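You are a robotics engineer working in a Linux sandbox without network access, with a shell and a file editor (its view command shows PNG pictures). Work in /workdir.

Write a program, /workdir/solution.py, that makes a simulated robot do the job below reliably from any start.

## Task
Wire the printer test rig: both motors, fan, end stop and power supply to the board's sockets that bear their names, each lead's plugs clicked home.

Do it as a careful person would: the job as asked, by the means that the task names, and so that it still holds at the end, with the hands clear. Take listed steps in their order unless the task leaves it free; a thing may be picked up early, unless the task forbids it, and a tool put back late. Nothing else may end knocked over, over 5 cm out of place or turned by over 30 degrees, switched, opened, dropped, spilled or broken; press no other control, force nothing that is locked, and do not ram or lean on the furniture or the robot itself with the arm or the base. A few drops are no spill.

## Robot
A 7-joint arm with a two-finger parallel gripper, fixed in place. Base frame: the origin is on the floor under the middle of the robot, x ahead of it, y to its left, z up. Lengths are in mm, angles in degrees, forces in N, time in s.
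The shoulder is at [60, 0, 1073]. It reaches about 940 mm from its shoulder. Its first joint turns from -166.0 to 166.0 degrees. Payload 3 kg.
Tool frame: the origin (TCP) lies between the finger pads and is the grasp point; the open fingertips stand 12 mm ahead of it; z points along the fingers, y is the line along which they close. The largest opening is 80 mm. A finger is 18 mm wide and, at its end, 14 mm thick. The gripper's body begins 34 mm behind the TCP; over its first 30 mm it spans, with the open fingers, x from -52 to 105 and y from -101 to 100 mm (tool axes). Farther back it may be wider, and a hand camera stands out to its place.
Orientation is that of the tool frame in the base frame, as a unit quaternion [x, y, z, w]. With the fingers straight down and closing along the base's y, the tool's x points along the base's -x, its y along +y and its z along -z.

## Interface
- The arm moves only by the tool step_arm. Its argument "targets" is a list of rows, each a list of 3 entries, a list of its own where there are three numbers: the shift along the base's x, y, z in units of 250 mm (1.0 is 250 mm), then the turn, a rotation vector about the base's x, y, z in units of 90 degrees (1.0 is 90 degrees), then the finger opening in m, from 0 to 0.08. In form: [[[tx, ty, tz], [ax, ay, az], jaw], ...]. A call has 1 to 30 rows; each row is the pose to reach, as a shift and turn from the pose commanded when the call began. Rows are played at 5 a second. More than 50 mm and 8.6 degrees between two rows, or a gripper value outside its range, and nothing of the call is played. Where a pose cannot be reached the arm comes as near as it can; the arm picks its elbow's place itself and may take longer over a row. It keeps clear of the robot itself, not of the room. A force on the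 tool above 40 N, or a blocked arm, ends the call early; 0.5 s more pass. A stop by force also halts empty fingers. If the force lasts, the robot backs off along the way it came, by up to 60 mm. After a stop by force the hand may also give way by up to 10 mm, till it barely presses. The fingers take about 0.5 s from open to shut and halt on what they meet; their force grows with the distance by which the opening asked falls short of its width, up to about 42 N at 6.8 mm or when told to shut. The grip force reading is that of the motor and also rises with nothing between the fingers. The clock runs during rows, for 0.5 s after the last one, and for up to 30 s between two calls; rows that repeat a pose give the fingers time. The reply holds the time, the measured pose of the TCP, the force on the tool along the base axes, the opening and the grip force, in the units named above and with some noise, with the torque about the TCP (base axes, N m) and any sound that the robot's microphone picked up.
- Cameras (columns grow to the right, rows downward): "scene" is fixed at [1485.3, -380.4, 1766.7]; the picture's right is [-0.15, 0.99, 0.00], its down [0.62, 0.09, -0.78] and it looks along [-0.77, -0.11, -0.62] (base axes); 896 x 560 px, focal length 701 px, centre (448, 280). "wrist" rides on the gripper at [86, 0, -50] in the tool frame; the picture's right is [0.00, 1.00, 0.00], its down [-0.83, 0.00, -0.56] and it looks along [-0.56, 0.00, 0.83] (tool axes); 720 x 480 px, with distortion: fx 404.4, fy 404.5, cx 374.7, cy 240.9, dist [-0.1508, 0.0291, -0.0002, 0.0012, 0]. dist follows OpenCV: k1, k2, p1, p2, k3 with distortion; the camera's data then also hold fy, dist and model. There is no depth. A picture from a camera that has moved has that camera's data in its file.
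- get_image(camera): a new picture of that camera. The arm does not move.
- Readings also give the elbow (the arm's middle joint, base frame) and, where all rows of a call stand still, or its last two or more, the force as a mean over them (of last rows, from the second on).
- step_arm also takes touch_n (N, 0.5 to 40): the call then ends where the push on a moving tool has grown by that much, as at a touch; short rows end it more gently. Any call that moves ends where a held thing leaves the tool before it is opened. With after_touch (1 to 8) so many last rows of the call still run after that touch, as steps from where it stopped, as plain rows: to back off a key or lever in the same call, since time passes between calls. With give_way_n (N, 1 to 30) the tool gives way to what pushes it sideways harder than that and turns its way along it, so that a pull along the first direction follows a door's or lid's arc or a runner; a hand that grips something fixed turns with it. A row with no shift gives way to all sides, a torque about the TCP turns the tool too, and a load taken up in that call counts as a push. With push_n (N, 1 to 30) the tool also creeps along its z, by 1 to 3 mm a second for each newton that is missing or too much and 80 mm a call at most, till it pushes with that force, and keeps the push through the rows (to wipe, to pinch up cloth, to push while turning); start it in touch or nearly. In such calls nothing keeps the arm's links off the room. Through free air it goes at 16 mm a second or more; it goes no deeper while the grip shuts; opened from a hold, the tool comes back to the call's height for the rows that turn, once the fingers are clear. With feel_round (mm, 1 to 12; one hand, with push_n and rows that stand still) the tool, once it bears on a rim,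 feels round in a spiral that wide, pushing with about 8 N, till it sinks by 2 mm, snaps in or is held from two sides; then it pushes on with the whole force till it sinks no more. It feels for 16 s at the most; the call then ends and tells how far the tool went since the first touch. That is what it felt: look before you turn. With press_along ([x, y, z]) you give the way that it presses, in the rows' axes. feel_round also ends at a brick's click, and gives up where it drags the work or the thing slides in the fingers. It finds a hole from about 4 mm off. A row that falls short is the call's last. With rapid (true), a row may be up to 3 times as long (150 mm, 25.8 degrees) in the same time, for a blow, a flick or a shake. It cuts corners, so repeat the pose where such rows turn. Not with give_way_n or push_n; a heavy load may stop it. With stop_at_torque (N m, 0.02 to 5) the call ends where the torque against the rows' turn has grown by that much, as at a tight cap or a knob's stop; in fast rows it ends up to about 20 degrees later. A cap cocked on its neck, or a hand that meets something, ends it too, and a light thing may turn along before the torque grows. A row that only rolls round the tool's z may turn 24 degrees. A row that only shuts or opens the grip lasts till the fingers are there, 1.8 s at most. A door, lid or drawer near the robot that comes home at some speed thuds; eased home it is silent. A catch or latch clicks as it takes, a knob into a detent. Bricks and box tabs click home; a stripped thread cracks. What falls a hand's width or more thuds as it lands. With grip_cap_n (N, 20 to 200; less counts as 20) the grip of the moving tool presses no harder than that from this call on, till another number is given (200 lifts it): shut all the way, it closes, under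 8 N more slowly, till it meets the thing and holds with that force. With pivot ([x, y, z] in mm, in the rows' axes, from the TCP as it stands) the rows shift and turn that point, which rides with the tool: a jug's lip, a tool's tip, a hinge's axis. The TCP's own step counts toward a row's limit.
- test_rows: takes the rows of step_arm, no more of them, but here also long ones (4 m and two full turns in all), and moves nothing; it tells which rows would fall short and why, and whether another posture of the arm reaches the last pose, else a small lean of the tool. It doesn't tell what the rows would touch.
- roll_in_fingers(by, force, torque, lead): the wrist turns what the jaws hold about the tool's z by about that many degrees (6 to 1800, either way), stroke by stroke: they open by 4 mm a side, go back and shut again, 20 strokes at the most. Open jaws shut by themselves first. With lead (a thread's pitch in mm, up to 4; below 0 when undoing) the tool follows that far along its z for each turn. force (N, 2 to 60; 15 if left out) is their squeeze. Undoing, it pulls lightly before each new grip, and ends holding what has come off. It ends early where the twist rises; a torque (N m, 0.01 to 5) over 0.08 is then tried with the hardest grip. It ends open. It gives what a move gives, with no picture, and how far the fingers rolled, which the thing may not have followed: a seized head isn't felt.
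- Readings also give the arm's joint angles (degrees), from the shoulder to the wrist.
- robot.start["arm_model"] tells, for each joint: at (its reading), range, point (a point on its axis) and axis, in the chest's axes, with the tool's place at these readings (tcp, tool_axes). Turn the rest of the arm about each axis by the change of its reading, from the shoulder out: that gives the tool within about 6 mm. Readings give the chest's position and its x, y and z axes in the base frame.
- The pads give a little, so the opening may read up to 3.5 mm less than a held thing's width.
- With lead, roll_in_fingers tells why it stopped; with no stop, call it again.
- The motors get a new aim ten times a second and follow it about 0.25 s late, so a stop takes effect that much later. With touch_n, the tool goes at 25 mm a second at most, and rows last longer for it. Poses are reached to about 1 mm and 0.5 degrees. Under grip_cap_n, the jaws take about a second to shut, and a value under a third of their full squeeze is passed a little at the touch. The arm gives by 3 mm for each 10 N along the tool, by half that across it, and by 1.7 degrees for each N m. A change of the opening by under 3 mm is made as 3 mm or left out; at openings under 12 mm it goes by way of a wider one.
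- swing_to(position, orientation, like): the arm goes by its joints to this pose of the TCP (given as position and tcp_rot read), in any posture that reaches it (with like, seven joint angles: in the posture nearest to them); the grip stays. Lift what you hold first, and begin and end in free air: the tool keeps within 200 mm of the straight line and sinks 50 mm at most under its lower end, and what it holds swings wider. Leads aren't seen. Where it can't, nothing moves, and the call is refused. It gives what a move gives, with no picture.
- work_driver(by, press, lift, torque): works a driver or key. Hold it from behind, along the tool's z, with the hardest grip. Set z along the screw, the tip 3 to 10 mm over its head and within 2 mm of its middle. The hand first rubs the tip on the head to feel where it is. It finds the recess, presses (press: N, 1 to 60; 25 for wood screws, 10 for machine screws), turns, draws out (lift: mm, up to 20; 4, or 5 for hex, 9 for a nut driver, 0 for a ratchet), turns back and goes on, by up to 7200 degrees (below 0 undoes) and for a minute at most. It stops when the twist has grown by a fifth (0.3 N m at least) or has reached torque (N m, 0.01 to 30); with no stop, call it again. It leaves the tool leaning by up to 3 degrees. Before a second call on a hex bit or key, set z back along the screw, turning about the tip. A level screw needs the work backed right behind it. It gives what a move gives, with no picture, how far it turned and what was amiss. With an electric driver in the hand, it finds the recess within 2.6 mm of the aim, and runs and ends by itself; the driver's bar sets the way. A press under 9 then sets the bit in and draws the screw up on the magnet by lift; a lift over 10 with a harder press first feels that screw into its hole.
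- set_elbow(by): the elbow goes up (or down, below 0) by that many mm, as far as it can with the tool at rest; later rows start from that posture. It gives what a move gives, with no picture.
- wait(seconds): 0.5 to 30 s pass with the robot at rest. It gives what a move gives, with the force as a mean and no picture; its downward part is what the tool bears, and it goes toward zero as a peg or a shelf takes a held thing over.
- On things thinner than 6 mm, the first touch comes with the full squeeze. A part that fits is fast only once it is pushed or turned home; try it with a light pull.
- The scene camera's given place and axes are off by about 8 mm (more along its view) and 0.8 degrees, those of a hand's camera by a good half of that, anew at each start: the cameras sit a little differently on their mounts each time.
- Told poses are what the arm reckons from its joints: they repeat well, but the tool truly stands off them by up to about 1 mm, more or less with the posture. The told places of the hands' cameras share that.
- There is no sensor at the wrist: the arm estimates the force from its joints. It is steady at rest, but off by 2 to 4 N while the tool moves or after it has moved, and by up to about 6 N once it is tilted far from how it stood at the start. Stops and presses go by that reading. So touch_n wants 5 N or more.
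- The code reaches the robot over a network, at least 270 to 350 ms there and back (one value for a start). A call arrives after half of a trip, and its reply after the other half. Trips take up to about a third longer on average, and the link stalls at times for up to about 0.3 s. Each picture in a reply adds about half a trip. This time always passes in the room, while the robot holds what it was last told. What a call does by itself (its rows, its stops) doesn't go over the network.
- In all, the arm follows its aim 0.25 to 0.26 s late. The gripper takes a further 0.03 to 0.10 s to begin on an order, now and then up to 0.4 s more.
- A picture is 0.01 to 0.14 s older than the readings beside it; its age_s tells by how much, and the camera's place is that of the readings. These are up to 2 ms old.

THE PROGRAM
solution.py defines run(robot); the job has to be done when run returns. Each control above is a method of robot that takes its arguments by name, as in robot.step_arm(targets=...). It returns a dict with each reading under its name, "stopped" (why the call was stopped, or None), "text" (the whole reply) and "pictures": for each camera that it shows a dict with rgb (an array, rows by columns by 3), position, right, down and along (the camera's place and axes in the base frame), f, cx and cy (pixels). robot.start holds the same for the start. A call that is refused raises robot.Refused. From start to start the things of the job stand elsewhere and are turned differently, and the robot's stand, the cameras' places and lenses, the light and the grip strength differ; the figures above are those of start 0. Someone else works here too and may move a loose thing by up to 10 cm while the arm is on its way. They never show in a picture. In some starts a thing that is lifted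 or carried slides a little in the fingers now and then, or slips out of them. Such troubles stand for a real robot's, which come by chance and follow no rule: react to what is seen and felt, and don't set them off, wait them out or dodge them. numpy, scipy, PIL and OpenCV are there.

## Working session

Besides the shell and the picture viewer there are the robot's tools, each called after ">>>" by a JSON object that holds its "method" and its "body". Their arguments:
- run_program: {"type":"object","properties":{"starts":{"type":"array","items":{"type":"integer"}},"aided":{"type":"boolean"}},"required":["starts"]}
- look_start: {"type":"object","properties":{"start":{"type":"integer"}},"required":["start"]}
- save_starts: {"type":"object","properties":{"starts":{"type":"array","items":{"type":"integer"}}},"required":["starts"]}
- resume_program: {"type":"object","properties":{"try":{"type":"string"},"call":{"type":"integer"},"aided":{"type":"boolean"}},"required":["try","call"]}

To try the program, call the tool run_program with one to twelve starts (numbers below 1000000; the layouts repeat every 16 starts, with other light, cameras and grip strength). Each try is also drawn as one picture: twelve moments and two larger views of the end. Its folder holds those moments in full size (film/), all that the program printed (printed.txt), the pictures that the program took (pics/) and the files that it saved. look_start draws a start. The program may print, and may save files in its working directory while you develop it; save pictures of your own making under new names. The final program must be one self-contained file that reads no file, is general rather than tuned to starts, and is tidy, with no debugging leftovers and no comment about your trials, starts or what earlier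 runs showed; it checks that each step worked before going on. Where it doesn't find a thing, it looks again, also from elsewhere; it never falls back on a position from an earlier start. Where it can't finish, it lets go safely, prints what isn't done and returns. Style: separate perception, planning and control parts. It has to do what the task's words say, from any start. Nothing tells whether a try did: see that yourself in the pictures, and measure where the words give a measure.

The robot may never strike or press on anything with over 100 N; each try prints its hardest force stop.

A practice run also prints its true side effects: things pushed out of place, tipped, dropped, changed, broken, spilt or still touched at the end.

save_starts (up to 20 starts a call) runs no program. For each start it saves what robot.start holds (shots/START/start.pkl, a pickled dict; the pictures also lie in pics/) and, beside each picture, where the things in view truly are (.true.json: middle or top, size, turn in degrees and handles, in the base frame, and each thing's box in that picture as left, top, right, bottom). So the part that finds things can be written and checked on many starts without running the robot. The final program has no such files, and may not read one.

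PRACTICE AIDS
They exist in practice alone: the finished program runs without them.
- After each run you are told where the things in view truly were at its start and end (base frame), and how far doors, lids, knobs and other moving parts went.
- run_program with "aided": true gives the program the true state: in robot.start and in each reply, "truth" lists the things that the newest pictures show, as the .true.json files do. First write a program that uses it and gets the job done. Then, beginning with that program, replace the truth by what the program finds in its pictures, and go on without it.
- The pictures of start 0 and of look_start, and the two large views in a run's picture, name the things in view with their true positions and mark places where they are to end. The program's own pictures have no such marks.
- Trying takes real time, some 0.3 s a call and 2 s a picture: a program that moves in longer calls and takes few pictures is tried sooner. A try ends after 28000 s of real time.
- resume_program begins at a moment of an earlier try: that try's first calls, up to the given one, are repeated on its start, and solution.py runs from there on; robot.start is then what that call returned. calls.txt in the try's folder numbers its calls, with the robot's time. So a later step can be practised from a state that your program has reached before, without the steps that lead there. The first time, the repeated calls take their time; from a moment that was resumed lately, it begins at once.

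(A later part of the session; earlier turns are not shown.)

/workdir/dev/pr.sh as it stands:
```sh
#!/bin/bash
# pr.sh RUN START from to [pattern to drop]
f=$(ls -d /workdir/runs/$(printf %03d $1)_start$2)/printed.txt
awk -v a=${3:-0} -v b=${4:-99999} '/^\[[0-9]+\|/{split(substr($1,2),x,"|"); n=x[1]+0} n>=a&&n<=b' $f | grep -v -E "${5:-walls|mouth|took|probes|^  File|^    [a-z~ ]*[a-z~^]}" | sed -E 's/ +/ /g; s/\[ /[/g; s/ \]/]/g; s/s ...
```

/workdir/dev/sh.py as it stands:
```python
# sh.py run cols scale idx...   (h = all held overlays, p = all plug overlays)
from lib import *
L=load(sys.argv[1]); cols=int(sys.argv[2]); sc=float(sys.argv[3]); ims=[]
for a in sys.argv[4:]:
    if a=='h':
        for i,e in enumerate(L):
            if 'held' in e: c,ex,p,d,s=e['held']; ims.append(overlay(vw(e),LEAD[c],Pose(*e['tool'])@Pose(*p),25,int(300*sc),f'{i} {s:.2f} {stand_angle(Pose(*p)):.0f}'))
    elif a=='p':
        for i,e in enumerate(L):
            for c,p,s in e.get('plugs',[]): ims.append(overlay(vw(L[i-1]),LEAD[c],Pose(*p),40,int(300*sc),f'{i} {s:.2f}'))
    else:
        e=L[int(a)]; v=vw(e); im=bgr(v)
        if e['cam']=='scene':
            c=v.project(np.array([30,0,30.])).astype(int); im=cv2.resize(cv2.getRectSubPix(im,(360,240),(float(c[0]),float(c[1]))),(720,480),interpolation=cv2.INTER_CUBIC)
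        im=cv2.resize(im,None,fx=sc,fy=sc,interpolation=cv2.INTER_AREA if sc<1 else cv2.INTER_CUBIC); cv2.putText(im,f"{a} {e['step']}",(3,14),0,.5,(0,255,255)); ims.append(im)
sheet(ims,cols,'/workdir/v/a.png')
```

```bash
cd /workdir; sed -n 331,625p src/e_job.py; cat src/d_ctrl.py
```

```text
            raise Setback('the plug can not be reached in its socket')
        home, held = holds[0]
        self.travel(home + home.R[:, 2] * -35, ABOVE_CORDS, jaw=20)
        for aside in (1.2, -1.2, None):
            if self.reach(home) or aside is None:
                break
            home = holds[0][0] + Y * aside
            self.move(home + home.R[:, 2] * -30, mm=10)
        self.take(home, 16, held)

    def unplug(self, socket, angle):
        self.grip_seated(socket, angle)
        pops = self.arm.sounds['pop']
        self.plan.plugged.discard(socket)
        self.move(self.arm.aim + Z * 25, mm=5)
        self.pops += min(1, self.arm.sounds['pop'] - pops)
        self.measure((1.5, 6))

    def put_down(self):
        """Lays the held plug down on a free, level place."""
        arm, plan, lead, cord = self.arm, self.plan, self.lead, self.tether
        if cord is None:
            spot = np.array([-15, self.free_lane(), 0])
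            cord = min((spot + [x, 40 * np.sign(spot[1]), 0] for x in (155, 125, 95)),
                       key=lambda place: max(0.0, plan.strain(plan.level(Pose(DOWN, place - HANGING + Z * 100)))))
        else:
            spot = np.array(PARKING[lead.board if lead.board in plan.plugged else lead.device][0], float)
        pose = plan.lay_down(self.points(24), self.held, spot, cord)
        if self.tether is None and norm((spot - arm.aim.p)[:2]) > 90:
            self.carry_hanging(pose + Z * 30, cord)
        self.carry(pose + Z * 30)
        self.go(pose, mm=5, touch_n=8)
        self.places[lead] = spot
        if self.tether is None:
            self.release(16, rise=25)
            self.shake_off()
        else:
            self.release(16)

    def shake_off(self):
        """Rocks the open hand, so that a cord slides off the ledge behind a pad; then it rises."""
        start = self.arm.aim
        yaw, low = hand_angles(start.R)[0], [*start.p[:2], max(start.p[2], 80)]
        poses = [self.plan.eased(Pose(hand_turn(yaw, 0, roll), low)) for roll in (0, 25, -25, 0)]
        poses = [pose for pose in poses if self.plan.clearance(pose(hand_points(80))) > 5]
        self.go(*poses, self.plan.level(start + Z * 70), jaw=80)

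    def let_go(self):
        """Frees the hand after a setback."""
        arm = self.arm
        if self.held is not None and (arm.grips or arm.pinches):
            if arm.pinches:
                self.held = self.held + self.held.R[:, 2] * 18
            try:
                self.go(self.plan.eased(arm.aim + Z * 15), mm=8)
                self.put_down()
                return
            except Setback as setback:
                print(f'{self.lead.name}: while putting it down, {setback}')
        if (arm.grips or arm.pinches) and arm.aim.p[2] > 110:
            self.go(self.plan.level(Pose(arm.aim.R, [*arm.aim.p[:2], 20])), mm=10, touch_n=8)
        self.release(8, 45)

    # ---- standing a plug up and plugging it in

    def stand_up(self, socket, margin):
        """Turns the plug between the pads till it points nearly along the fingers."""
        arm, plan = self.arm, self.plan
        # A motor's lead is taken on to the rig, lest its cord sweep over the leads that lie beside that.
        on_rig = 'MOTOR' in socket and self.tether is None
        near = np.array(SOCKETS[self.lead.device].top) if on_rig else arm.aim.p
        flatter = slipped(self.held, 0, 0, 0, np.clip(90 - stand_angle(self.held), -12, 0))
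        swings = (plan.swing(self.lead, held, socket, near, margin, self.blocked) for held in (self.held, flatter))
        swing = next(filter(None, swings), None)
        if not swing:
            raise Setback('the plug can not be stood up as it is held')
        start = swing.pose(0) + Y * 3
        if self.tether is None and (norm((start.p - arm.aim.p)[:2]) > 220 or arm.aim.p[2] > ABOVE_CORDS):
            self.carry_hanging(start + Z * 20, np.array(ON_SUPPLY if on_rig else (80, np.sign(start.p[1]) * 250, 0)))
        self.carry(start + Z * 20)
        if not self.go(start, mm=5, touch_n=8) and norm(arm.pose.p - start.p) > 2:
            self.blocked.append(swing)
            self.move(start + Z * 25, mm=10)
            self.measure((2.5, 10))
            return
        self.blocked.clear()
        step, give, grip = 0, 3.0, GRIP
        for _ in range(swing.last // 2 + 5):
            grip = EASY_GRIP if give > 8.5 else grip
            self.move(swing.pose(step, 3) + Y * -give, mm=4, rest=1, grip_cap_n=grip)
            step, give = max(step, swing.step_at(arm.pose)), max(0.0, arm.pose.p[1] - arm.aim.p[1])
            if step == swing.last or give > 15:
                break
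        clear = Pose(arm.aim.R, arm.pose.p) + Y * 5
        self.move(clear, clear + Z * 20, mm=10, grip_cap_n=GRIP)
        before, self.held = self.held, swing.plugs[step]
        self.measure((1.5, 6), before)

    def home(self, socket):
        """The hand's pose with the held plug home in the socket."""
        homes = self.plan.insertions(self.held, socket, self.tether)
        if not homes:
            raise Setback('the plug can not go in as it is held')
        return homes[0]

    def insert(self, socket, sweep=0):
        """Takes the held plug to the socket and pushes it in; tells whether it clicked home."""
        arm = self.arm
        self.carry(self.home(socket) + Z * 20)
        mouth = find_mouth(self.measure((1, 4)), socket, Pose(), 3)
        if not self.plan.insertions(self.held, socket):
            return False
        home = self.home(socket)
        sideways = home.R[:, 1]
        if mouth is not None:
            home = home + sideways * (sideways @ (mouth - SOCKETS[socket].top))
        if sweep:
            self.sweep(home, X * sweep)
        home = self.feel_mouth(home)
        if home and self.push(home):
            self.plan.plugged.add(socket)
            self.missed.clear()
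            self.release()
            return True
        self.move(Pose(arm.aim.R, arm.pose.p) + Z * 20, mm=5)
        self.measure((2.5, 10))
        return False

    def sweep(self, home, way):
        """Draws the nose that way close over the socket, which pushes off a cord that lies there."""
        poses = [home + way * along + Z * up for along, up in ((-22, 30), (-22, 9.5), (22, 9.5), (0, 9.5))]
        if min(self.plan.clearance(pose(self.points())) for pose in poses) > 0.5 and max(map(self.plan.strain, poses)) < 1:
            self.move(*poses, mm=6)

    def feel_mouth(self, home):
        """Sets the nose down lightly here and there; gives the home pose over the place where it sinks in."""
        arm = self.arm
        shifts = np.array(PROBES) @ [np.cross(home.R[:, 1], Z), home.R[:, 1]]
        heights = []
        for shift in shifts:
            self.set_down(home + shift)
            heights.append(arm.pose.p[2])
            if heights[-1] < home.p[2] + 3.6:
                return None
            sunk = np.array(heights) < min(max(heights) - 0.6, min(heights) + 0.6)
            if len(heights) > 2 and sunk.any():
                return home + shifts[:len(sunk)][sunk].mean(0)
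        return None

    def set_down(self, home):
        """Brings the nose down on the socket, too lightly for the plug to slip."""
        clear = home + Z * 9.5
        self.move(Pose(home.R, [*self.arm.aim.p[:2], clear.p[2]]), clear, home + Z * 3, mm=3.3, rest=2)

    def push(self, home):
        """Pushes the held plug against the catch and rocks it about its tip; tells whether it clicked home."""
        arm = self.arm
        snaps = arm.sounds['snap']
        self.set_down(home)
        tip = (arm.aim @ self.held)(Z * NOSE_LENGTH)
        sink, room = 0.0, min(1.5, self.plan.clearance(home(HAND_BODY)))
        for force, tilt in PUSHES[:1] + PUSHES:
            R = turn(home.R[:, 1], tilt)
            rocked = Pose(R, tip - R @ tip)
            if tilt and self.plan.clearance((rocked @ home)(HAND_BODY)) < room:
                continue
            sink += np.clip((force - arm.force[2]) / 3.8, -1, 3)
            self.go(rocked @ (home + Z * 3) + Z * -sink, mm=1.5, rest=2)
            if arm.sounds['snap'] > snaps:
                self.go(arm.aim + Z * -np.clip((12 - arm.force[2]) / 3.8, 0, 2), mm=1.5, rest=1)
                return True
            if arm.hitch or (arm.pose @ self.held)(Z * NOSE_LENGTH)[2] < tip[2] - 3.5:
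                break
        return False

    # ---- the whole job

    def open_ends(self, lead):
        return [name for name in (lead.board, lead.device) if name not in self.plan.plugged]

    def connect(self, anew):
        """Brings one more plug of the lead home; anew, it first takes up the whole lead, even out of its socket."""
        lead, plan = self.lead, self.plan
        taken = {lead.board, lead.device} & plan.plugged
        if taken and not anew:
            socket, parking = self.open_ends(lead)[0], None
        else:
            layings = plan.layings(lead)
            socket, parking = layings[self.layings[lead] % len(layings)]
        if anew and taken:
            self.unplug(taken.pop(), plan.plug_angle(socket))
        else:
            if anew:
                self.lay_out(self.pinch_cord())
            self.pick(socket)
        if not plan.takes(socket, held_across(self.held)):
            raise Setback('the plug can not go in as it is held')
        for sweep in (0, 1, -1):
            for margin in (2.2, 3.0, 4.0):
                if not plan.stands(self.held, socket):
                    self.stand_up(socket, margin)
            if parking is not None:
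                self.carry_hanging(self.home(socket) + Z * 20, parking, doubts=self.tangles[lead] < 2)
                self.layings[lead] += 1
                parking = None
            if self.insert(socket, sweep):
                return
        raise Setback('the plug did not click home')

    def wire(self, lead):
        """Goes on till both plugs are home; where one fails and fails, the lead is laid anew."""
        self.lead, failures = lead, 0
        for _ in range(TRIES):
            if not self.open_ends(lead):
                return
            anew = failures >= 3
            try:
                self.connect(anew)
                failures, doubt = 0, False
            except Setback as setback:
                print(f'{lead.name}: {setback}')
                failures = 0 if anew else failures + (3 if isinstance(setback, OutOfReach) else 1)
                doubt = anew and self.tether is not None
                self.let_go()
            if doubt or self.arm.sounds['pop'] > self.pops:
                self.check()

    def set_aside(self, lead):
        """Takes a lead that is still loose over to the left of the rig."""
        self.lead, self.lanes[lead] = lead, LANE
        for _ in range(3):
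            if len(self.open_ends(lead)) < 2 or self.places.get(lead, -Y)[1] > 0:
                return
            try:
                self.pick(lead.board)
                self.put_down()
            except Setback as setback:
                print(f'{lead.name}: {setback}')
                self.let_go()

    def feels_plug(self, socket):
        """Whether the fingers find a plug in that socket; None where they can't get to it."""
        try:
            self.grip_seated(socket)
            found = True
        except Setback:
            found = False if self.arm.width < 9 else None
        self.release()
        return found

    def check(self):
        """Looks which plugs are still in their sockets, and feels for those that are in doubt."""
        popped = self.arm.sounds['pop'] > self.pops
        if popped:
            self.shed()
        self.pops = self.arm.sounds['pop']
        views = self.look((35, 0, 30), 290)
        for lead in LEADS:
            for socket in sorted({lead.board, lead.device} & self.plan.plugged):
                state = socket_state(views, lead, socket)
                if state == 'filled' or (state == 'hidden' and not popped):
                    continue
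                felt = self.feels_plug(socket)
                if felt is False or (felt is None and state == 'empty'):
                    print(f'{lead.name}: it has come out of {socket}')
                    self.plan.plugged.discard(socket)

    def wire_all(self):
        self.find_rig()
        for _ in range(4):
            try:
                for lead in LEADS:
                    if lead.device == 'END STOP':
                        # The power lead lies where this one needs room.
                        self.set_aside(LEADS[-1])
                    self.wire(lead)
                self.check()
            except Exception as trouble:        # whatever it is, the hand lets go and a new round begins
                print(f'The round was cut short: {trouble}')
                self.let_go()
                continue
            if len(self.plan.plugged) == len(SOCKETS):
                break
        self.go(self.plan.level(Pose(self.arm.aim.R, [*self.arm.aim.p[:2], ABOVE_CORDS + 60])))


def run(robot):
    job = Job(robot)
    try:
        job.wire_all()
    except Setback as trouble:
        print(f'Stopped: {trouble}')
        job.let_go()
    undone = [f'{lead.name} at {socket}' for lead in LEADS for socket in job.open_ends(lead)]
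    print('Not done: ' + ', '.join(undone) if undone else 'All ten plugs have clicked home.')


# ======================================================================================================
# Control
# ======================================================================================================

class Arm:
    """Moves the hand through poses that are given in the working frame."""

    def __init__(self, robot):
        self.robot = robot
        self.reply = robot.start
        self.frame = Pose()
        self.jaw = min(80.0, self.reply['width'])
        self.aim = self.pose
        self.sounds = Counter()
        self.hitch = None                       # why the last move ended early

    @property
    def pose(self):
        told = Pose(Rotation.from_quat(self.reply['tcp_rot']).as_matrix(), self.reply['position'])
        return self.frame.inv @ told

    @property
    def width(self):
        return self.reply['width']

    @property
    def grips(self):
        return self.width > 8 and self.width - self.jaw > 0.5 and self.reply['grip_force'] > 5

    @property
    def pinches(self):
        """Whether the shut fingers hold something as thin as a cord."""
        return self.jaw == 0 and 1.2 < self.width <= 8

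    @property
    def force(self):
        return self.frame.R.T @ np.asarray(self.reply.get('mean force', self.reply['ft_force']), float)

    def work_in(self, frame):
        self.aim = frame.inv @ self.frame @ self.aim
        self.frame = frame

    def row(self, pose):
        shift = self.frame.R @ (pose.p - self.aim.p) / 250
        swing = self.frame.R @ turn_vector(pose.R @ self.aim.R.T) / 90
        return [shift.tolist(), swing.tolist(), self.jaw / 1000]

    def note(self, reply):
        """Takes in the reply to a move; tells whether the move came to its end."""
        self.reply = reply
        self.sounds.update(re.findall('snap|pop', str(reply.get('heard', ''))))
        self.hitch = reply['stopped'] or ('a pose is out of reach' if 'out of reach' in reply['text'] else None)
        if self.hitch:
            self.aim = self.pose
        return not self.hitch

    def follow(self, poses, jaw=None, rest=0, **options):
        """Plays the poses as rows; tells whether they were all reached without a stop."""
        if jaw is not None:
            self.jaw = float(np.clip(jaw, 0, 80))
        poses = list(poses) or [self.aim]
        poses += poses[-1:] * rest
        while poses:
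            n = 1
            while n < min(30, len(poses)) and norm(turn_vector(poses[n].R @ self.aim.R.T)) < 165:
                n += 1
            try:
                reply = self.robot.step_arm(targets=[self.row(pose) for pose in poses[:n]], **options)
            except self.robot.Refused as refusal:
                self.hitch = str(refusal)
                return False
            if not self.note(reply):
                return False
            self.aim, poses = poses[n - 1], poses[n:]
        return True

    def change_posture(self, joints):
        """Keeps the hand's pose and takes the posture that is nearest to those joint angles, if there is a way."""
        try:
            self.note(self.robot.swing_to(position=list(self.reply['position']), orientation=list(self.reply['tcp_rot']),
                                          like=[float(angle) for angle in joints]))
        except self.robot.Refused:
            pass
        self.aim = self.pose

    def picture(self, camera='wrist'):
        return self.robot.get_image(camera=camera)['pictures'][camera]
```

```bash
cd /workdir; dev/pr.sh 56 141 0 151 | cut -c1-200 | tail -42; sed -n 245,270p runs/056_start141/calls.log | cut -c1-220; cd dev; python3 sh.py 056.141 3 0.7 49 50 56 57 58 60
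```

```text
[23|37] stand_up green board Y MOTOR
 wall ([63.0, -94.0, 24.0], 42, 6.0, 19)
 #10 hanging [2.1 7.8 0.]
 swing 2/4/4/31 2/7/9/31 2/10/16/31 8/6/7/17 12/4/7/20 15/4/6/20 18/3/3/20 19/3/3/20
 #11 held [-4.1 9.5] 22 sc 0.72@22 0.30@90 w 15 exp [-2.2 8.3] 15 true [-5.2 9.6] [23, 19]
 #12 hanging [0.6 -5.9 0.]
[41|81] insert green board Y MOTOR
 #13 held [-4.8 9.8] 28 sc 0.73 w 15 exp [-4.1 9.5] 22 true [-5. 10.5] [26, 18]
 push 5.5/7 5.2/10 3.8/11 2.8/11 0.1/8 -0.1/11 True grip 31.4
[56|107] pick green Y MOTOR
 #16 plug [97.9 131.7 46.8] dir 97 dip -1 roll 13 sc 0.92 err [0.4 -1.7 0.2] 4
 grasp [-82.6 -0. 0.] [98.3 128.7 54.] open 32 w 16.0 cost 2.9 others 162
 #18 held [5. 6.2] 89 sc 0.73 w 15 exp [3.3 6.8] 87 true [5.7 7.] [89, 91]
[69|129] stand_up green Y MOTOR
 wall ([83.0, -28.0, 60.0], 42, 5.3, 18)
 swing 2/4/4/31 2/7/8/31 2/10/13/31 6/8/10/17 12/4/3/17 15/4/5/18 18/3/3/18
 #19 held [-1.7 9.3] 26 sc 0.73@26 0.30@89 w 15 exp [-0.6 8.3] 19 true [-2.1 10.1] [26, 24]
[82|153] insert green Y MOTOR
 #20 held [-2.2 9.6] 25 sc 0.60 w 15 exp [-1.7 9.3] 26 true [-2.8 9.8] [27, 25]
 push 5.9/4 4.8/8 4.4/10 3.4/13 0.3/11 0.2/11 True grip 30.9
[98|187] pick blue X MOTOR
 #23 none; truth [array([51.9, -389.3, 5.6]), array([28.8, -431.2, 4.6])]
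 #26 plug [51.7 -390.1 5.7] dir 151 dip -2 roll 1 sc 0.91 err [-0.2 -0.8 0.1] 2
 #26 plug [28.5 -432. 5.7] dir 150 dip -2 roll 0 sc 0.90 err [-0.4 -0.8 1.1] 2
 grasp [-29.1 -0. 0.] [54.3 -391.5 13.] open 28 w 16.0 cost 9.9 others 1119
 grasp [-29.5 -0. 0.] [31.1 -433.5 13.] open 28 w 16.0 cost 1.9 others 375
 #28 held [4. 7.1] 90 sc 0.71 w 15 exp [3.2 7.4] 91 true [4.2 7.] [90, 90]
[117|218] stand_up blue X MOTOR
 wall ([56.0, 164.0, 41.0], 42, 6.0, 18)
 #29 hanging [-4.1 -7.7 0.]
 swing 2/3/5/31 2/6/9/31 2/9/14/31 5/8/11/20 11/4/6/17 15/2/2/17 18/1/-0/17
 #30 held [-6.6 15.2] 25 sc 0.71@25 0.30@90 w 15 exp [-1.9 9.] 19 true [-7.6 15.1] [26, 24]
 #31 hanging [1.6 18.9 0.]
[135|264] insert blue X MOTOR
 #32 held [-7. 15.8] 31 sc 0.71 w 15 exp [-6.6 15.2] 25 true [-6.5 15.1] [28, 22]
 push 5.5/4 5.3/9 3.6/11 3.3/14 2.8/12 -0.4/7 -0.4/10 True grip 31.3
[151|292] pick blue board X MOTOR
 #35 plug [91.8 112.3 48.5] dir 151 dip -1 roll 40 sc 0.93 err [1. -1.4 -1.1] 1
 grasp [-39.1 -0. 24.] [90.9 106.4 61.] open 32 w 11.0 cost 16.9 others 41
 #37 held [3.5 15.9] 97 sc 0.30 w 10 exp [3.5 15.9] 97 true [5.1 16.4] [96, 89]
 [165] [91.4 105.4 64.5] F [3.4 -3.2 0.4] w 10.3 31.0 STOP6 the force on the tool cha
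X motor lead: the plug has slid in the fingers
313 stand_up red FAN 591.1 30  [ 63.  -79.3  57.3] [89.2 20.9  0.5] F [ 3.9 -1.8  0.8] 15.1 31.2 [-57.  36.  55. 109. -10.  52. -90.] | 
314 stand_up red FAN 592.6 3  [ 63.  -80.5  57.5] [89.8 42.1  0.2] F [ 5.6 -2.9  1.9] 15.1 30.7 [ -66.   47.   62.  106.    1.   56. -102.] | 
315 stand_up red FAN 594.3 4 8 [ 63.3 -80.4  36.8] [89.7 42.   0.3] F [ 4.7 -3.   3.6] 15.1 30.8 [ -65.   49.   60.  106.    0.   55. -102.] | 
316 stand_up red FAN 595.9 4  [ 63.1 -86.7  36.7] [90.  42.4  0.2] F [4.9 3.  2.3] 15.1 30.8 [ -65.   49.   60.  106.    0.   56. -103.] | 
317 stand_up red FAN 597.2 2  [ 62.9 -85.8  37.2] [90.  40.2  0.1] F [4.3 9.3 0.7] 15.1 30.9 [ -64.   48.   59.  106.   -0.   55. -102.] | 
318 stand_up red FAN 598.4 2  [ 62.7 -85.9  37.5] [90.2 40.4  0.2] F [ 4.2 14.   1.5] 15.1 31.6 [ -64.   48.   59.  106.   -0.   55. -102.] | 
319 stand_up red FAN 599.9 2  [ 63.1 -93.6  39.7] [90.1 40.   0.1] F [4.9 6.9 3.8] 15.5 16.4 [ -65.   48.   59.  106.   -1.   56. -102.] | 
320 stand_up red FAN 601.2 2  [ 63.3 -96.3  41. ] [89.9 32.   0.3] F [3.9 5.3 2.2] 15.7 17.7 [-62.  43.  57. 107.  -4.  54. -99.] | 
321 stand_up red FAN 602.5 2  [ 63.  -99.5  42. ] [90.1 26.4  0.4] F [4.2 2.6 0.5] 15.7 17.9 [-60.  40.  55. 108.  -7.  53. -96.] | 
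322 stand_up red FAN 603.7 2  [ 63.1 -99.1  41.9] [89.7 25.2  0.3] F [2.3 3.6 1.6] 15.5 17.3 [-59.  39.  55. 108.  -8.  52. -95.] | 
323 stand_up red FAN 605.0 2  [ 63.1 -99.1  41.9] [89.7 25.2  0.3] F [2.4 3.6 1.4] 15.5 17.5 [-59.  39.  55. 108.  -8.  52. -95.] | 
324 stand_up red FAN 606.3 2  [ 63.1 -99.5  42. ] [89.8 25.4  0.3] F [2.6 5.1 0.1] 15.5 17.3 [-59.  39.  55. 108.  -8.  52. -95.] | 
325 stand_up red FAN 607.8 3  [ 63.  -93.4  61.3] [89.8 24.6  0.3] F [ 3.7 -2.4  1.2] 15.3 31.5 [-60.  37.  56. 108.  -7.  54. -94.] | 
327 insert red FAN 611.1 3  [ 63.3 -93.5 125. ] [89.8 24.6  0.3] F [ 2.6 -2.6  0.2] 15.3 30.7 [-63.  32.  60. 105.  -3.  61. -95.] | 
328 insert red FAN 617.9 29  [  56.9 -102.2   61.2] [-0.1 25.   0.3] F [ 4.6 -0.6  0.8] 15.3 31.0 [-49.  20.  41. 129. -32.  13.  17.] | 
330 insert red FAN 621.7 9  [  57.7 -102.6   47.9] [-0.1 29.5  0.3] F [-1.6 -1.8  9.3] 15.3 31.3 [-42.  20.  32. 130. -39.   5.  23.] | 
331 insert red FAN 624.0 7  [  59.7 -102.3   47.9] [-0.1 29.5  0.3] F [-1.7  0.4  7.8] 15.3 30.8 [-42.  21.  32. 130. -39.   5.  23.] | 
332 insert red FAN 626.5 8  [  55.3 -102.3   47.5] [-0.1 29.5  0.3] F [-0.2 -0.   8.7] 15.3 31.6 [-42.  20.  31. 131. -39.   4.  23.] | 
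333 insert red FAN 629.0 8  [  62.  -102.7   47.8] [-0.1 29.5  0.3] F [ 1.8 -1.5  9.3] 15.3 30.4 [-42.  21.  31. 129. -39.   5.  23.] | 
334 insert red FAN 631.7 9  [  53.7 -103.7   47.1] [-0.  29.5  0.2] F [ 3.4 -2.4  4.9] 15.3 31.2 [-42.  20.  31. 131. -39.   4.  23.] | 
335 insert red FAN 633.8 6  [  53.5 -103.6   46.7] [-0.1 29.4  0.3] F [ 1.5 -2.8  5.9] 15.3 30.6 [-43.  20.  32. 131. -40.   4.  24.] | 
336 insert red FAN 635.5 4  [  53.5 -103.6   46.2] [-0.  29.5  0.2] F [ 1.4 -4.3  9.7] 15.3 30.9 [-43.  20.  32. 131. -41.   4.  25.] | 
337 insert red FAN 637.3 4  [  53.6 -103.7   44.9] [-0.  29.5  0.2] F [-1.5 -3.8 10.7] 15.3 30.7 [-42.  20.  31. 131. -41.   4.  25.] | 
338 insert red FAN 639.0 4  [  55.6 -103.7   44.5] [-0.2 25.7  0.4] F [-1.4 -2.7 16.5] 15.3 31.3 [-46.  21.  37. 129. -36.  10.  20.] | 
339 insert red FAN 640.9 5  [  52.3 -103.5   41.1] [-0.7 33.5  0.6] F [ 2.8 -2.9  9.5] 15.3 30.6 [-32.  20.  19. 131. -48.  -4.  32.] | heard: snap
340 insert red FAN 642.2 2  [  52.3 -103.5   41.1] [-0.7 33.5  0.6] F [ 2.5 -3.2  9.7] 15.3 31.1 [-32.  20.  19. 131. -48.  -4.  32.] | 
```

View /workdir/v/a.png

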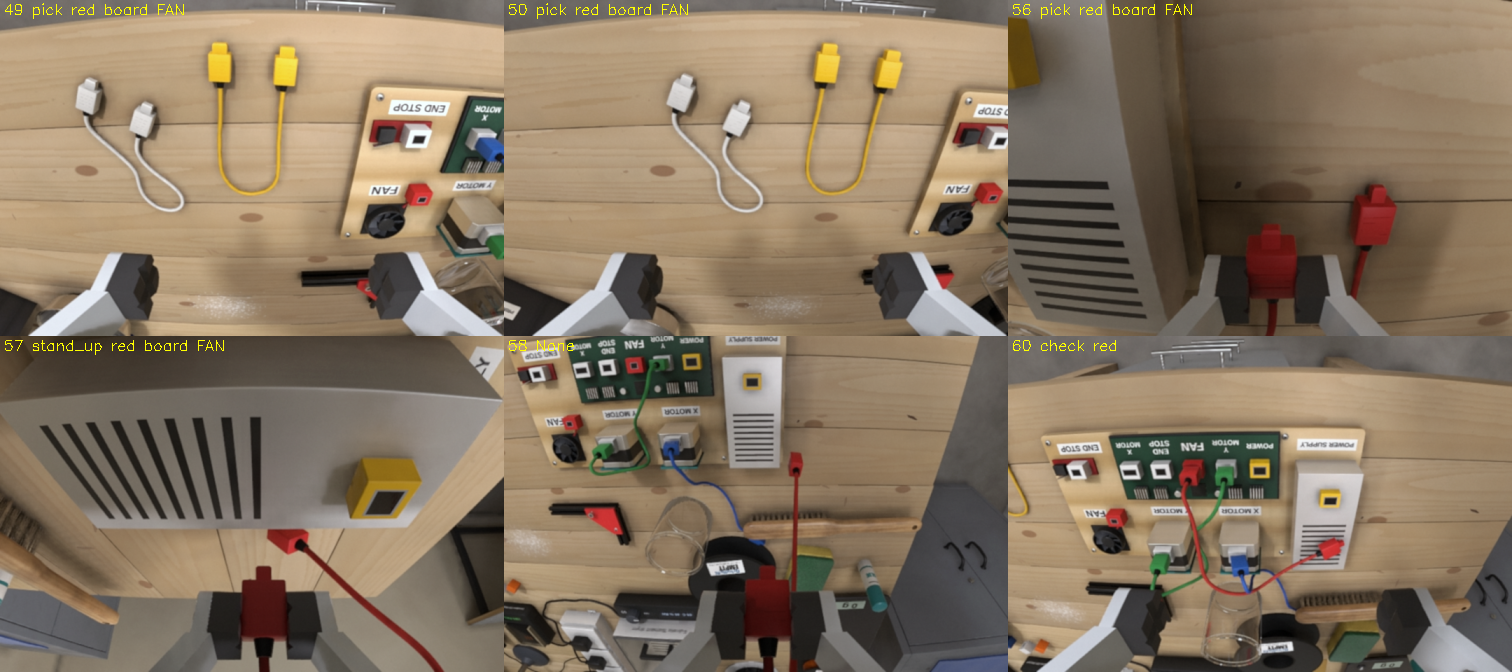

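```bash
cd /workdir; for d in runs/04[5-9]_* runs/05*; do grep -H "pop" $d/calls.log | grep -v unplug | cut -c1-190 | sed 's#runs/##; s#/calls.log##'; done; echo; grep -h "wall (" runs/05[1-6]*/printed.txt | sed 's/, [0-9.]*, [0-9]*)$//' | sort | uniq -c | sort -rn
```

```text
045_start32:19 None 769.9 3  [ 79.3 -37.6  82.4] [-0.2 21.1 -0. ] F [-0.3 -0.2 -1.7] 15.4 25.4 [-10.  21. -34. 119.  25.  24. -15.] | heard: pop
047_start48:234 pick red FAN 464.1 2  [ 35.8 211.8 207.3] [-0.1 -0.1 -0. ] F [ 1.3 -0.6  1. ] 79.9 0.0 [-67.  32.  59.  89. -28.  76.  40.] | heard: pop
048_start64:199 stand_up red FAN 381.5 24  [ 63.  -89.2  66.4] [90.2 33.5 -0.2] F [ 1.2 -0.9  1.1] 10.1 34.2 [ -90.   32.   39.  103.   16.   57. -109.] | heard: pop
048_start64:264 shed red  506.8 13  [   8.9 -320.2   80.2] [90.1  0.   0.1] F [ 0.5 -0.9  0.8] 30.1 0.0 [ -88.   23.   20.  105.  -10.   53. -108.] | heard: pop, thud, thud
048_start64:645 stand_up green board Y MOTOR 1199.5 21  [ 83.1 -15.5  94.6] [90.1 42.  -0.5] F [ 1.  -2.4  0.6] 15.2 34.5 [ -78.   31.   32.  100.   30.   60. -112.] | heard: 
052_start128:494 stand_up red board FAN 917.1 17  [ 64.  -94.5  62. ] [89.8 31.7 -0.2] F [-1.5 -0.6  0.1] 15.2 35.3 [ -57.   27.    1.  102.   35.   63. -121.] | heard: pop st
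056_start141:264 None 491.5 27  [ 50.  146.8 304.2] [-0.2 -0.1  0.3] F [ 2.  -0.   0.4] 15.3 30.9 [-28.  21.  56.  84. -17.  84.  28.] | heard: pop, thud
056_start144:972 None 1795.0 26  [ 49.4 146.8 384.8] [-0.2 -0.1 -0.1] F [ 0.3 -0.2 -0.6] 15.3 30.2 [-25.  22.  -3.  60.   1.  98.  18.] | heard: pop stops so far: 1, the harde

     89    wall ([56.0, 164.0, 41.0], 42
     67    wall ([63.0, -94.0, 24.0], 42
     59    wall ([-1.0, -118.0, 24.0], 42
     30    wall ([83.0, -28.0, 60.0], 42
      8    wall ([56.0, 164.0, 41.0], 36
      5    wall ([-1.0, -118.0, 24.0], 27
      4    wall ([83.0, -28.0, 60.0], 27
      4    wall ([63.0, -94.0, 24.0], 24
      4    wall ([56.0, 164.0, 41.0], 39
      4    wall ([-1.0, -118.0, 24.0], 24
      3    wall ([56.0, 164.0, 41.0], 41
      3    wall ([56.0, 164.0, 41.0], 40
      3    wall ([56.0, 164.0, 41.0], 38
      3    wall ([56.0, 164.0, 41.0], 25
      3    wall ([-1.0, -118.0, 24.0], 34
      2    wall ([83.0, -28.0, 60.0], 48
      2    wall ([83.0, -28.0, 60.0], 25
      2    wall ([63.0, -94.0, 24.0], 36
      2    wall ([63.0, -94.0, 24.0], 31
      2    wall ([63.0, -94.0, 24.0], 28
      2    wall ([63.0, -94.0, 24.0], 27
      2    wall ([56.0, 164.0, 41.0], 30
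      2    wall ([-1.0, -118.0, 24.0], 39
      2    wall ([-1.0, -118.0, 24.0], 28
      2    wall ([-1.0, -118.0, 24.0], 21
      1    wall ([83.0, -28.0, 60.0], 37
      1    wall ([83.0, -28.0, 60.0], 36
      1    wall ([83.0, -28.0, 60.0], 35
      1    wall ([83.0, -28.0, 60.0], 33
      1    wall ([83.0, -28.0, 60.0], 24
      1    wall ([83.0, -28.0, 60.0], 22
      1    wall ([83.0, -28.0, 60.0], 21
      1    wall ([63.0, -94.0, 24.0], 40
      1    wall ([63.0, -94.0, 24.0], 32
      1    wall ([63.0, -94.0, 24.0], 30
      1    wall ([63.0, -94.0, 24.0], 26
      1    wall ([63.0, -94.0, 24.0], 21
      1    wall ([56.0, 164.0, 41.0], 48
      1    wall ([56.0, 164.0, 41.0], 37
      1    wall ([56.0, 164.0, 41.0], 33
      1    wall ([56.0, 164.0, 41.0], 27
      1    wall ([56.0, 164.0, 41.0], 26
      1    wall ([56.0, 164.0, 41.0], 24
      1    wall ([56.0, 164.0, 41.0], 21
      1    wall ([0.0, 76.0, 25.0], 27
      1    wall ([0.0, 76.0, 25.0], 24
      1    wall ([0.0, -56.0, 25.0], 30
      1    wall ([-1.0, -118.0, 24.0], 41
      1    wall ([-1.0, -118.0, 24.0], 38
      1    wall ([-1.0, -118.0, 24.0], 36
      1    wall ([-1.0, -118.0, 24.0], 32
      1    wall ([-1.0, -118.0, 24.0], 30
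      1    wall ([-1.0, -118.0, 24.0], 29
      1    wall ([-1.0, -118.0, 24.0], 26
      1    wall ([-1.0, -118.0, 24.0], 25
      1    wall ([-1.0, -118.0, 24.0], 23
      1    wall ([-1.0, -118.0, 24.0], 22
      1    wall ([-1.0, -118.0, 24.0], 17
```

```bash
cd /workdir; grep -E "^(2[45][0-9]|26[0-5]) " runs/056_start141/calls.log | cut -c1-200; ls runs/056_start141/film | head -20; cat dev/hook.py | head -120
```

```text
240 pick red board FAN 444.5 2  [-19.8 300.8 165.2] [-0.3 -0.   0.1] F [ 2.  -2.4  0.2] 79.6 0.1 [-14.  25.  54. 100. -22.  66.  47.] | 
242 pick red board FAN 446.4 2  [-19.2 375.2 164.3] [-0.3 -0.   0. ] F [ 3.1 -1.2  1. ] 79.6 0.0 [ -1.  33.  50.  88. -26.  71.  53.] | 
244 pick red board FAN 453.9 10  [ 93.7 203.4  58.7] [  0.7 -10.3   0.2] F [ 3.1 -0.9  1.9] 49.7 0.1 [-10.  47.  43.  78. -26.  75.  34.] | 
246 pick red board FAN 456.0 2  [ 95.1 203.9  33.7] [  0.7 -10.3   0.1] F [ 3.6 -2.7  0.2] 23.6 0.0 [ -9.  49.  42.  79. -27.  73.  34.] | 
247 pick red board FAN 458.4 7 8 [ 96.5 203.6  13.8] [  0.7 -10.3   0.1] F [ 3.  -0.5  2.5] 23.6 0.1 [-10.  51.  42.  79. -29.  72.  34.] | 
248 pick red board FAN 459.8 2  [ 96.5 203.6  13.7] [  0.7 -10.3   0.1] F [ 2.9 -0.6  2.5] 15.3 30.9 [-10.  51.  42.  79. -29.  72.  34.] | 
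249 pick red board FAN 461.1 2  [ 96.2 203.5  43.1] [  0.7 -10.3   0.1] F [ 2.6 -0.1 -0.8] 15.3 30.6 [-10.  49.  43.  78. -28.  74.  34.] | 
251 stand_up red board FAN 468.1 21  [ 55.5 178.2  74.9] [89.5 41.9  0.3] F [ 4.3 -1.8  0.8] 15.1 30.5 [-53.  63.  76. 112. -29.  41. -63.] | 
252 stand_up red board FAN 469.7 4 8 [ 55.8 178.7  54.4] [89.5 41.9  0.3] F [ 4.5 -3.6  2.6] 15.1 31.4 [-52.  64.  74. 112. -30.  39. -64.] | 
253 stand_up red board FAN 471.5 4  [ 55.8 172.3  54.5] [89.6 42.2  0.5] F [4.4 5.1 2.2] 15.1 30.9 [-53.  65.  74. 112. -29.  40. -65.] | 
254 stand_up red board FAN 472.8 2  [ 55.5 172.4  54.5] [90.  41.3  0.4] F [ 6.  11.3  0.7] 15.1 31.8 [-53.  64.  74. 112. -30.  40. -64.] | 
255 stand_up red board FAN 474.1 2  [ 54.7 170.9  55.5] [90.1 41.6  0.3] F [ 8.4 15.4  1.3] 15.1 31.2 [-53.  64.  74. 112. -29.  40. -65.] | 
256 stand_up red board FAN 475.4 2  [ 55.1 164.   57.9] [89.9 39.3  0.4] F [2.4 6.8 4.2] 15.5 17.0 [-53.  62.  74. 112. -30.  42. -64.] | 
257 stand_up red board FAN 476.8 3  [ 55.4 162.8  58.9] [89.6 29.4  0.3] F [1.6 3.8 2. ] 15.7 17.7 [-50.  56.  72. 110. -33.  45. -58.] | 
258 stand_up red board FAN 478.1 2  [ 55.5 160.5  59.5] [89.7 24.3  0.3] F [ 2.8  2.2 -0.4] 15.7 17.4 [-47.  52.  70. 109. -34.  47. -56.] | 
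259 stand_up red board FAN 479.3 2  [ 55.3 160.5  59.6] [89.9 21.2  0.2] F [1.6 4.6 0.5] 15.7 17.1 [-46.  51.  69. 109. -35.  48. -55.] | 
260 stand_up red board FAN 480.7 2  [ 55.2 160.1  59.8] [90.  21.2  0.1] F [ 2.4  5.4 -1. ] 15.7 17.2 [-46.  51.  69. 109. -35.  49. -55.] | 
261 stand_up red board FAN 482.0 2  [ 55.2 159.9  59.9] [90.  21.2  0.1] F [2.1 5.3 0.5] 15.7 17.4 [-46.  51.  69. 109. -35.  48. -55.] | 
262 stand_up red board FAN 483.4 3  [ 55.2 165.2  78.8] [89.9 21.   0.2] F [ 3.  -3.4 -1. ] 15.3 30.8 [-46.  49.  71. 108. -34.  50. -55.] | 
264 None 491.5 27  [ 50.  146.8 304.2] [-0.2 -0.1  0.3] F [ 2.  -0.   0.4] 15.3 30.9 [-28.  21.  56.  84. -17.  84.  28.] | heard: pop, thud
00_0s.png
01_58s.png
02_114s.png
03_180s.png
04_289s.png
05_454s.png
06_696s.png
07_859s.png
08_1062s.png
09_1307s.png
10_1613s.png
11_1797s.png


# ---------------- development hook
import pickle,time,traceback
np.set_printoptions(precision=1,suppress=True,linewidth=220)
DBG={}; LOG=[]; G={}; CL=None
def _truth(col=''):
    out=[]; F=G['job'].arm.frame
    for t in G.get('truth') or []:
        if t['name'].endswith('plug') and t['name'].startswith(col):
            y=np.radians(t['yaw']); ti=np.radians(t['tilt']); a=np.array([np.sin(y)*np.sin(ti),-np.cos(y)*np.sin(ti),-np.cos(ti)])
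            out.append((F.inv(np.array(t['centre'])+[0,0,.3])-F.R.T@a*.5,F.R.T@a,t))
    return out
def _now(): return f"[{G['n']}|{G['job'].arm.reply['time_s']:.0f}]"
class _R:
    def __init__(s,r): s.r=r; s.start=r.start
    def __getattr__(s,k):
        f=getattr(s.r,k)
        if k=='Refused': return f
        def g(**kw):
            try: r=f(**kw)
            except s.r.Refused as e: print('   REFUSED',k,str(e)[:200]); raise
            G['n']+=1
            if k=='get_image':
                G['truth']=r.get('truth'); j=G.get('job'); p=dict(r['pictures'][kw['camera']])
                p['rgb']=cv2.imencode('.png',p['rgb'])[1]
                LOG.append(dict(pic=p,cam=kw['camera'],n=G['n'],step=G.get('step'),truth=G['truth'],tool=(j.arm.pose.R,j.arm.pose.p),width=j.arm.width,frame=(j.arm.frame.R,j.arm.frame.p),mount=(j.mount.R,j.mount.p),gains=j.gains,plugged=set(j.plan.plugged)))
            elif k in('step_arm','swing_to','set_elbow'):
                a=G['job'].arm; P=a.frame.inv(r['position']); st=r['stopped'] or ('SHORT' if 'out of reach' in r['text'] else None); h=r.get('heard')
                print(G['n'],G.get('step'),round(r['time_s'],1),len(kw['targets']) if k=='step_arm' else (k,np.round(kw.get('like',0))),kw.get('touch_n',''),P,hand_angles(a.frame.R.T@Rotation.from_quat(r['tcp_rot']).as_matrix()),'F',a.frame.R.T@np.array(r.get('mean force',r['ft_force'])),r['width'],r['grip_force'],np.round(r['joint angles']),'|',re.sub(r'(?m)^(time_s|position|tcp_rot|ft_force|moment|width|grip_force|joint angles|elbow|chest \w+|mean force|joints allow[^:]*):.*$','',r['text']).replace('\n',' ').strip()[:300],file=CL,flush=True)
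                if st or (h and 'snap' not in str(h)) or G.get('push') and 'mean force' in r:
                    print(f"     [{G['n']}]",P,'F',a.frame.R.T@np.array(r.get('mean force',r['ft_force'])),'w',r['width'],r['grip_force'],(st or '')[:70],h or '')
            return r
        return g
def _wrap(cls,name,after=None):
    f=getattr(cls,name) if cls else globals()[name]
    def g(*a,**k):
        old=G.get('step')
        if cls is Job and name!='measure':
            G['step']=name+' '+a[0].lead.colour+' '+' '.join(x for x in a[1:] if isinstance(x,str)); print(_now(),G['step'])
        try: r=f(*a,**k)
        finally: G['step']=old
        if after: after(r,*a,**k)
        return r
    if cls: setattr(cls,name,g)
    else: globals()[name]=g
def _P(p): return (p.R,p.p)
def _plugs(r,views,lead,*a):
    r=[Sighting(p,G['sc'].get(id(p),0)) for p in r]
    LOG[-1].setdefault('plugs',[]).extend((lead.colour,_P(s.pose),s.score) for s in r)
    for s in r:
        m=s.pose(PLUG_MIDDLE); t=min(_truth(lead.colour),key=lambda t:norm(t[0]-m),default=None)
        print(f"   #{len(LOG)-1} plug",m,'dir',round(heading(s.pose.R[:,2])),'dip',round(-np.degrees(np.arcsin(s.pose.R[2,2]))),'roll',round(np.degrees(np.arctan2(abs(s.pose.R[2,0]),abs(s.pose.R[2,1])))),f'sc {s.score:.2f}',*(('err',m-t[0],round(np.degrees(np.arccos(min(1,t[1]@s.pose.R[:,2]))))) if t else ()))
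    if not r: print(f"   #{len(LOG)-1} none; truth",[t[0] for t in _truth(lead.colour)])
def _beta(tool,t,held):
    out=[]
    for a in (t[1],t[1]*[-1,-1,1]):
        a=tool.R.T@a; a=a*np.sign(a@[.7,0,.7]); out.append(round(np.degrees(np.arctan2(a[0],a[2]))))
    return out
def _held(r,view,lead,exp,width,doubt): G['fits'].append((exp,r))
def _grasp(g,pl,plug,others,*a):
    print('   grasp',*((hand_angles(g.pose.R),g.pose.p,'open',round(g.opening),'w',g.width,'cost',round(g.cost,1),'others',len(others)) if g else (None,)))
def _walls(r,*a):
    if (G.get('step') or '').startswith('stand'): print('   wall',r and (r.wall.point.round().tolist(),round(hand_angles(r.turns[0])[1]),float(round(r.depth,1)),r.last)); G['sw']=[]
_sa=Swing.step_at
def _sa2(s,p):
    k=_sa(s,p); a=G['job'].arm; G.setdefault('sw',[]).append(f"{k}/{p.p[1]-a.aim.p[1]:.0f}/{a.force[1]:.0f}/{a.reply['grip_force']:.0f}"); return k
Swing.step_at=_sa2
_me=Job.measure
def _me2(j,*a):
    if G.get('sw'): print('   swing',*G.pop('sw'))
    G['fits']=[]; v=_me(j,*a); m=j.held(PLUG_MIDDLE); LOG[-1]['tool']=_P(v.tool); ex,sc,d=G['fits'][0][0],[f[1].score for f in G['fits'] if f[1].pose is j.held][0],a[0]
    LOG[-1]['held']=(j.lead.colour,_P(ex),_P(j.held),d,sc); t=min(_truth(j.lead.colour),key=lambda t:norm(t[0]-v.tool.p),default=None)
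    print(f"   #{len(LOG)-1} held",m[::2],round(stand_angle(j.held)),'sc',*[f'{f[1].score:.2f}'+(f'@{stand_angle(f[1].pose):.0f}' if len(G['fits'])>1 else '') for f in G['fits']],f'w {j.arm.width:.0f} exp',ex(PLUG_MIDDLE)[::2],round(stand_angle(ex)),*(('true',v.tool.inv(t[0])[::2],_beta(v.tool,t,j.held)) if t else ()))
    return v
Job.measure=_me2
_tr=Job.travel
def _tr2(j,*a,**k):
    _tr(j,*a,**k)
    if k.get('rest')==5 and HANG:
        v=j.view(); print(f"   #{len(LOG)-1} hanging",[t[0]-j.arm.pose.p for t in _truth(j.lead.colour) if norm(t[0]-j.arm.pose.p)>30],hand_angles(j.arm.pose.R))
_wrap(None,'free_strand',lambda r,*a: r[1] is None or print('   crossing',round(r[0]),r[1])); _wrap(Planner,'pinch',lambda r,p,s,l,e,m: print('   pinch',len(s),len(l),r and (r.p,hand_angles(r.R))))
G['sc']={}; _wrap(None,'fit_plug',lambda r,*a:G['sc'].__setitem__(id(r.pose),r.score))
_wrap(None,'find_hanging',lambda r,v,l,e: print(f'   #{len(LOG)-1} hanging',r if r is None else r-e))
_cp=Arm.change_posture
def _cp2(a,j): o=np.round(a.reply['joint angles']); _cp(a,j); print('   posture',o,'->',np.round(a.reply['joint angles']))
Arm.change_posture=_cp2
_init=Job.__init__
def _i(s,r): G['job']=s; _init(s,r)
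Job.__init__=_i
for _n in ('pick','stand_up','insert','put_down','unplug','check','shed','pinch_cord','lay_out'):
    if hasattr(Job,_n): _wrap(Job,_n)
_wrap(Job,'find_rig',lambda r,j:print('   rig',j.arm.frame.p,round(heading(j.arm.frame.R[:,0]),2),'mount',j.mount.p,np.round(turn_vector(j.mount.R),2).tolist(),np.round(j.gains,2).tolist()))
_wrap(None,'socket_state',lambda r,v,l,s: r=='filled' or print('   state',s,r)); _wrap(None,'find_plugs',_plugs); _wrap(None,'find_held',_held); _wrap(Planner,'grasp',_grasp); _wrap(Planner,'swing',_walls)
def _take(r,j,*a): print('   took w',j.arm.width,'f',j.arm.reply['grip_force'],'off',j.arm.pose.p-a[0].p)
_wrap(None,'find_mouth',lambda r,v,n,*a: print('   mouth',None if r is None else r-SOCKETS[n].top) if (G.get('step') or '').startswith('insert') else None)
_fm=Job.feel_mouth; _sd=Job.set_down; _pu=Job.push
def _sd2(j,h): _sd(j,h); G.setdefault('zs',[]).append(round(float(j.arm.pose.p[2]-h.p[2]),1))
def _fm2(j,h):
    G['zs']=[]; r=_fm(j,h); print('   probes',G['zs'],'->',None if r is None else r.p[:2]-h.p[:2],'hand',hand_angles(h.R)); return r
def _pu2(j,h):
    G['push']=0; G['zs']=[]; out=[]; n=j.arm.note
    def n2(r): x=n(r); out.append(f"{(j.arm.pose@j.held)(Z*7)[2]-(h@j.held)(Z*7)[2]:.1f}/{j.arm.force[2]:.0f}"); return x
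    j.arm.note=n2
    try: r=_pu(j,h)
    finally: del j.arm.note
    print('   push',*out,r,'grip',j.arm.reply['grip_force']); return r
Job.feel_mouth=_fm2; Job.set_down=_sd2; Job.push=_pu2
_t=Job.take
def _t2(j,*a):
    try: _t(j,*a)
    finally: _take(0,j,*a)
Job.take=_t2
_lg=Job.let_go
class Enough(Exception): pass
def _lg2(j):
    G['setbacks']=G.get('setbacks',0)+1
    if G['setbacks']>MAXSET: raise Enough()
    _lg(j)
Job.let_go=_lg2; MAXSET=25
```

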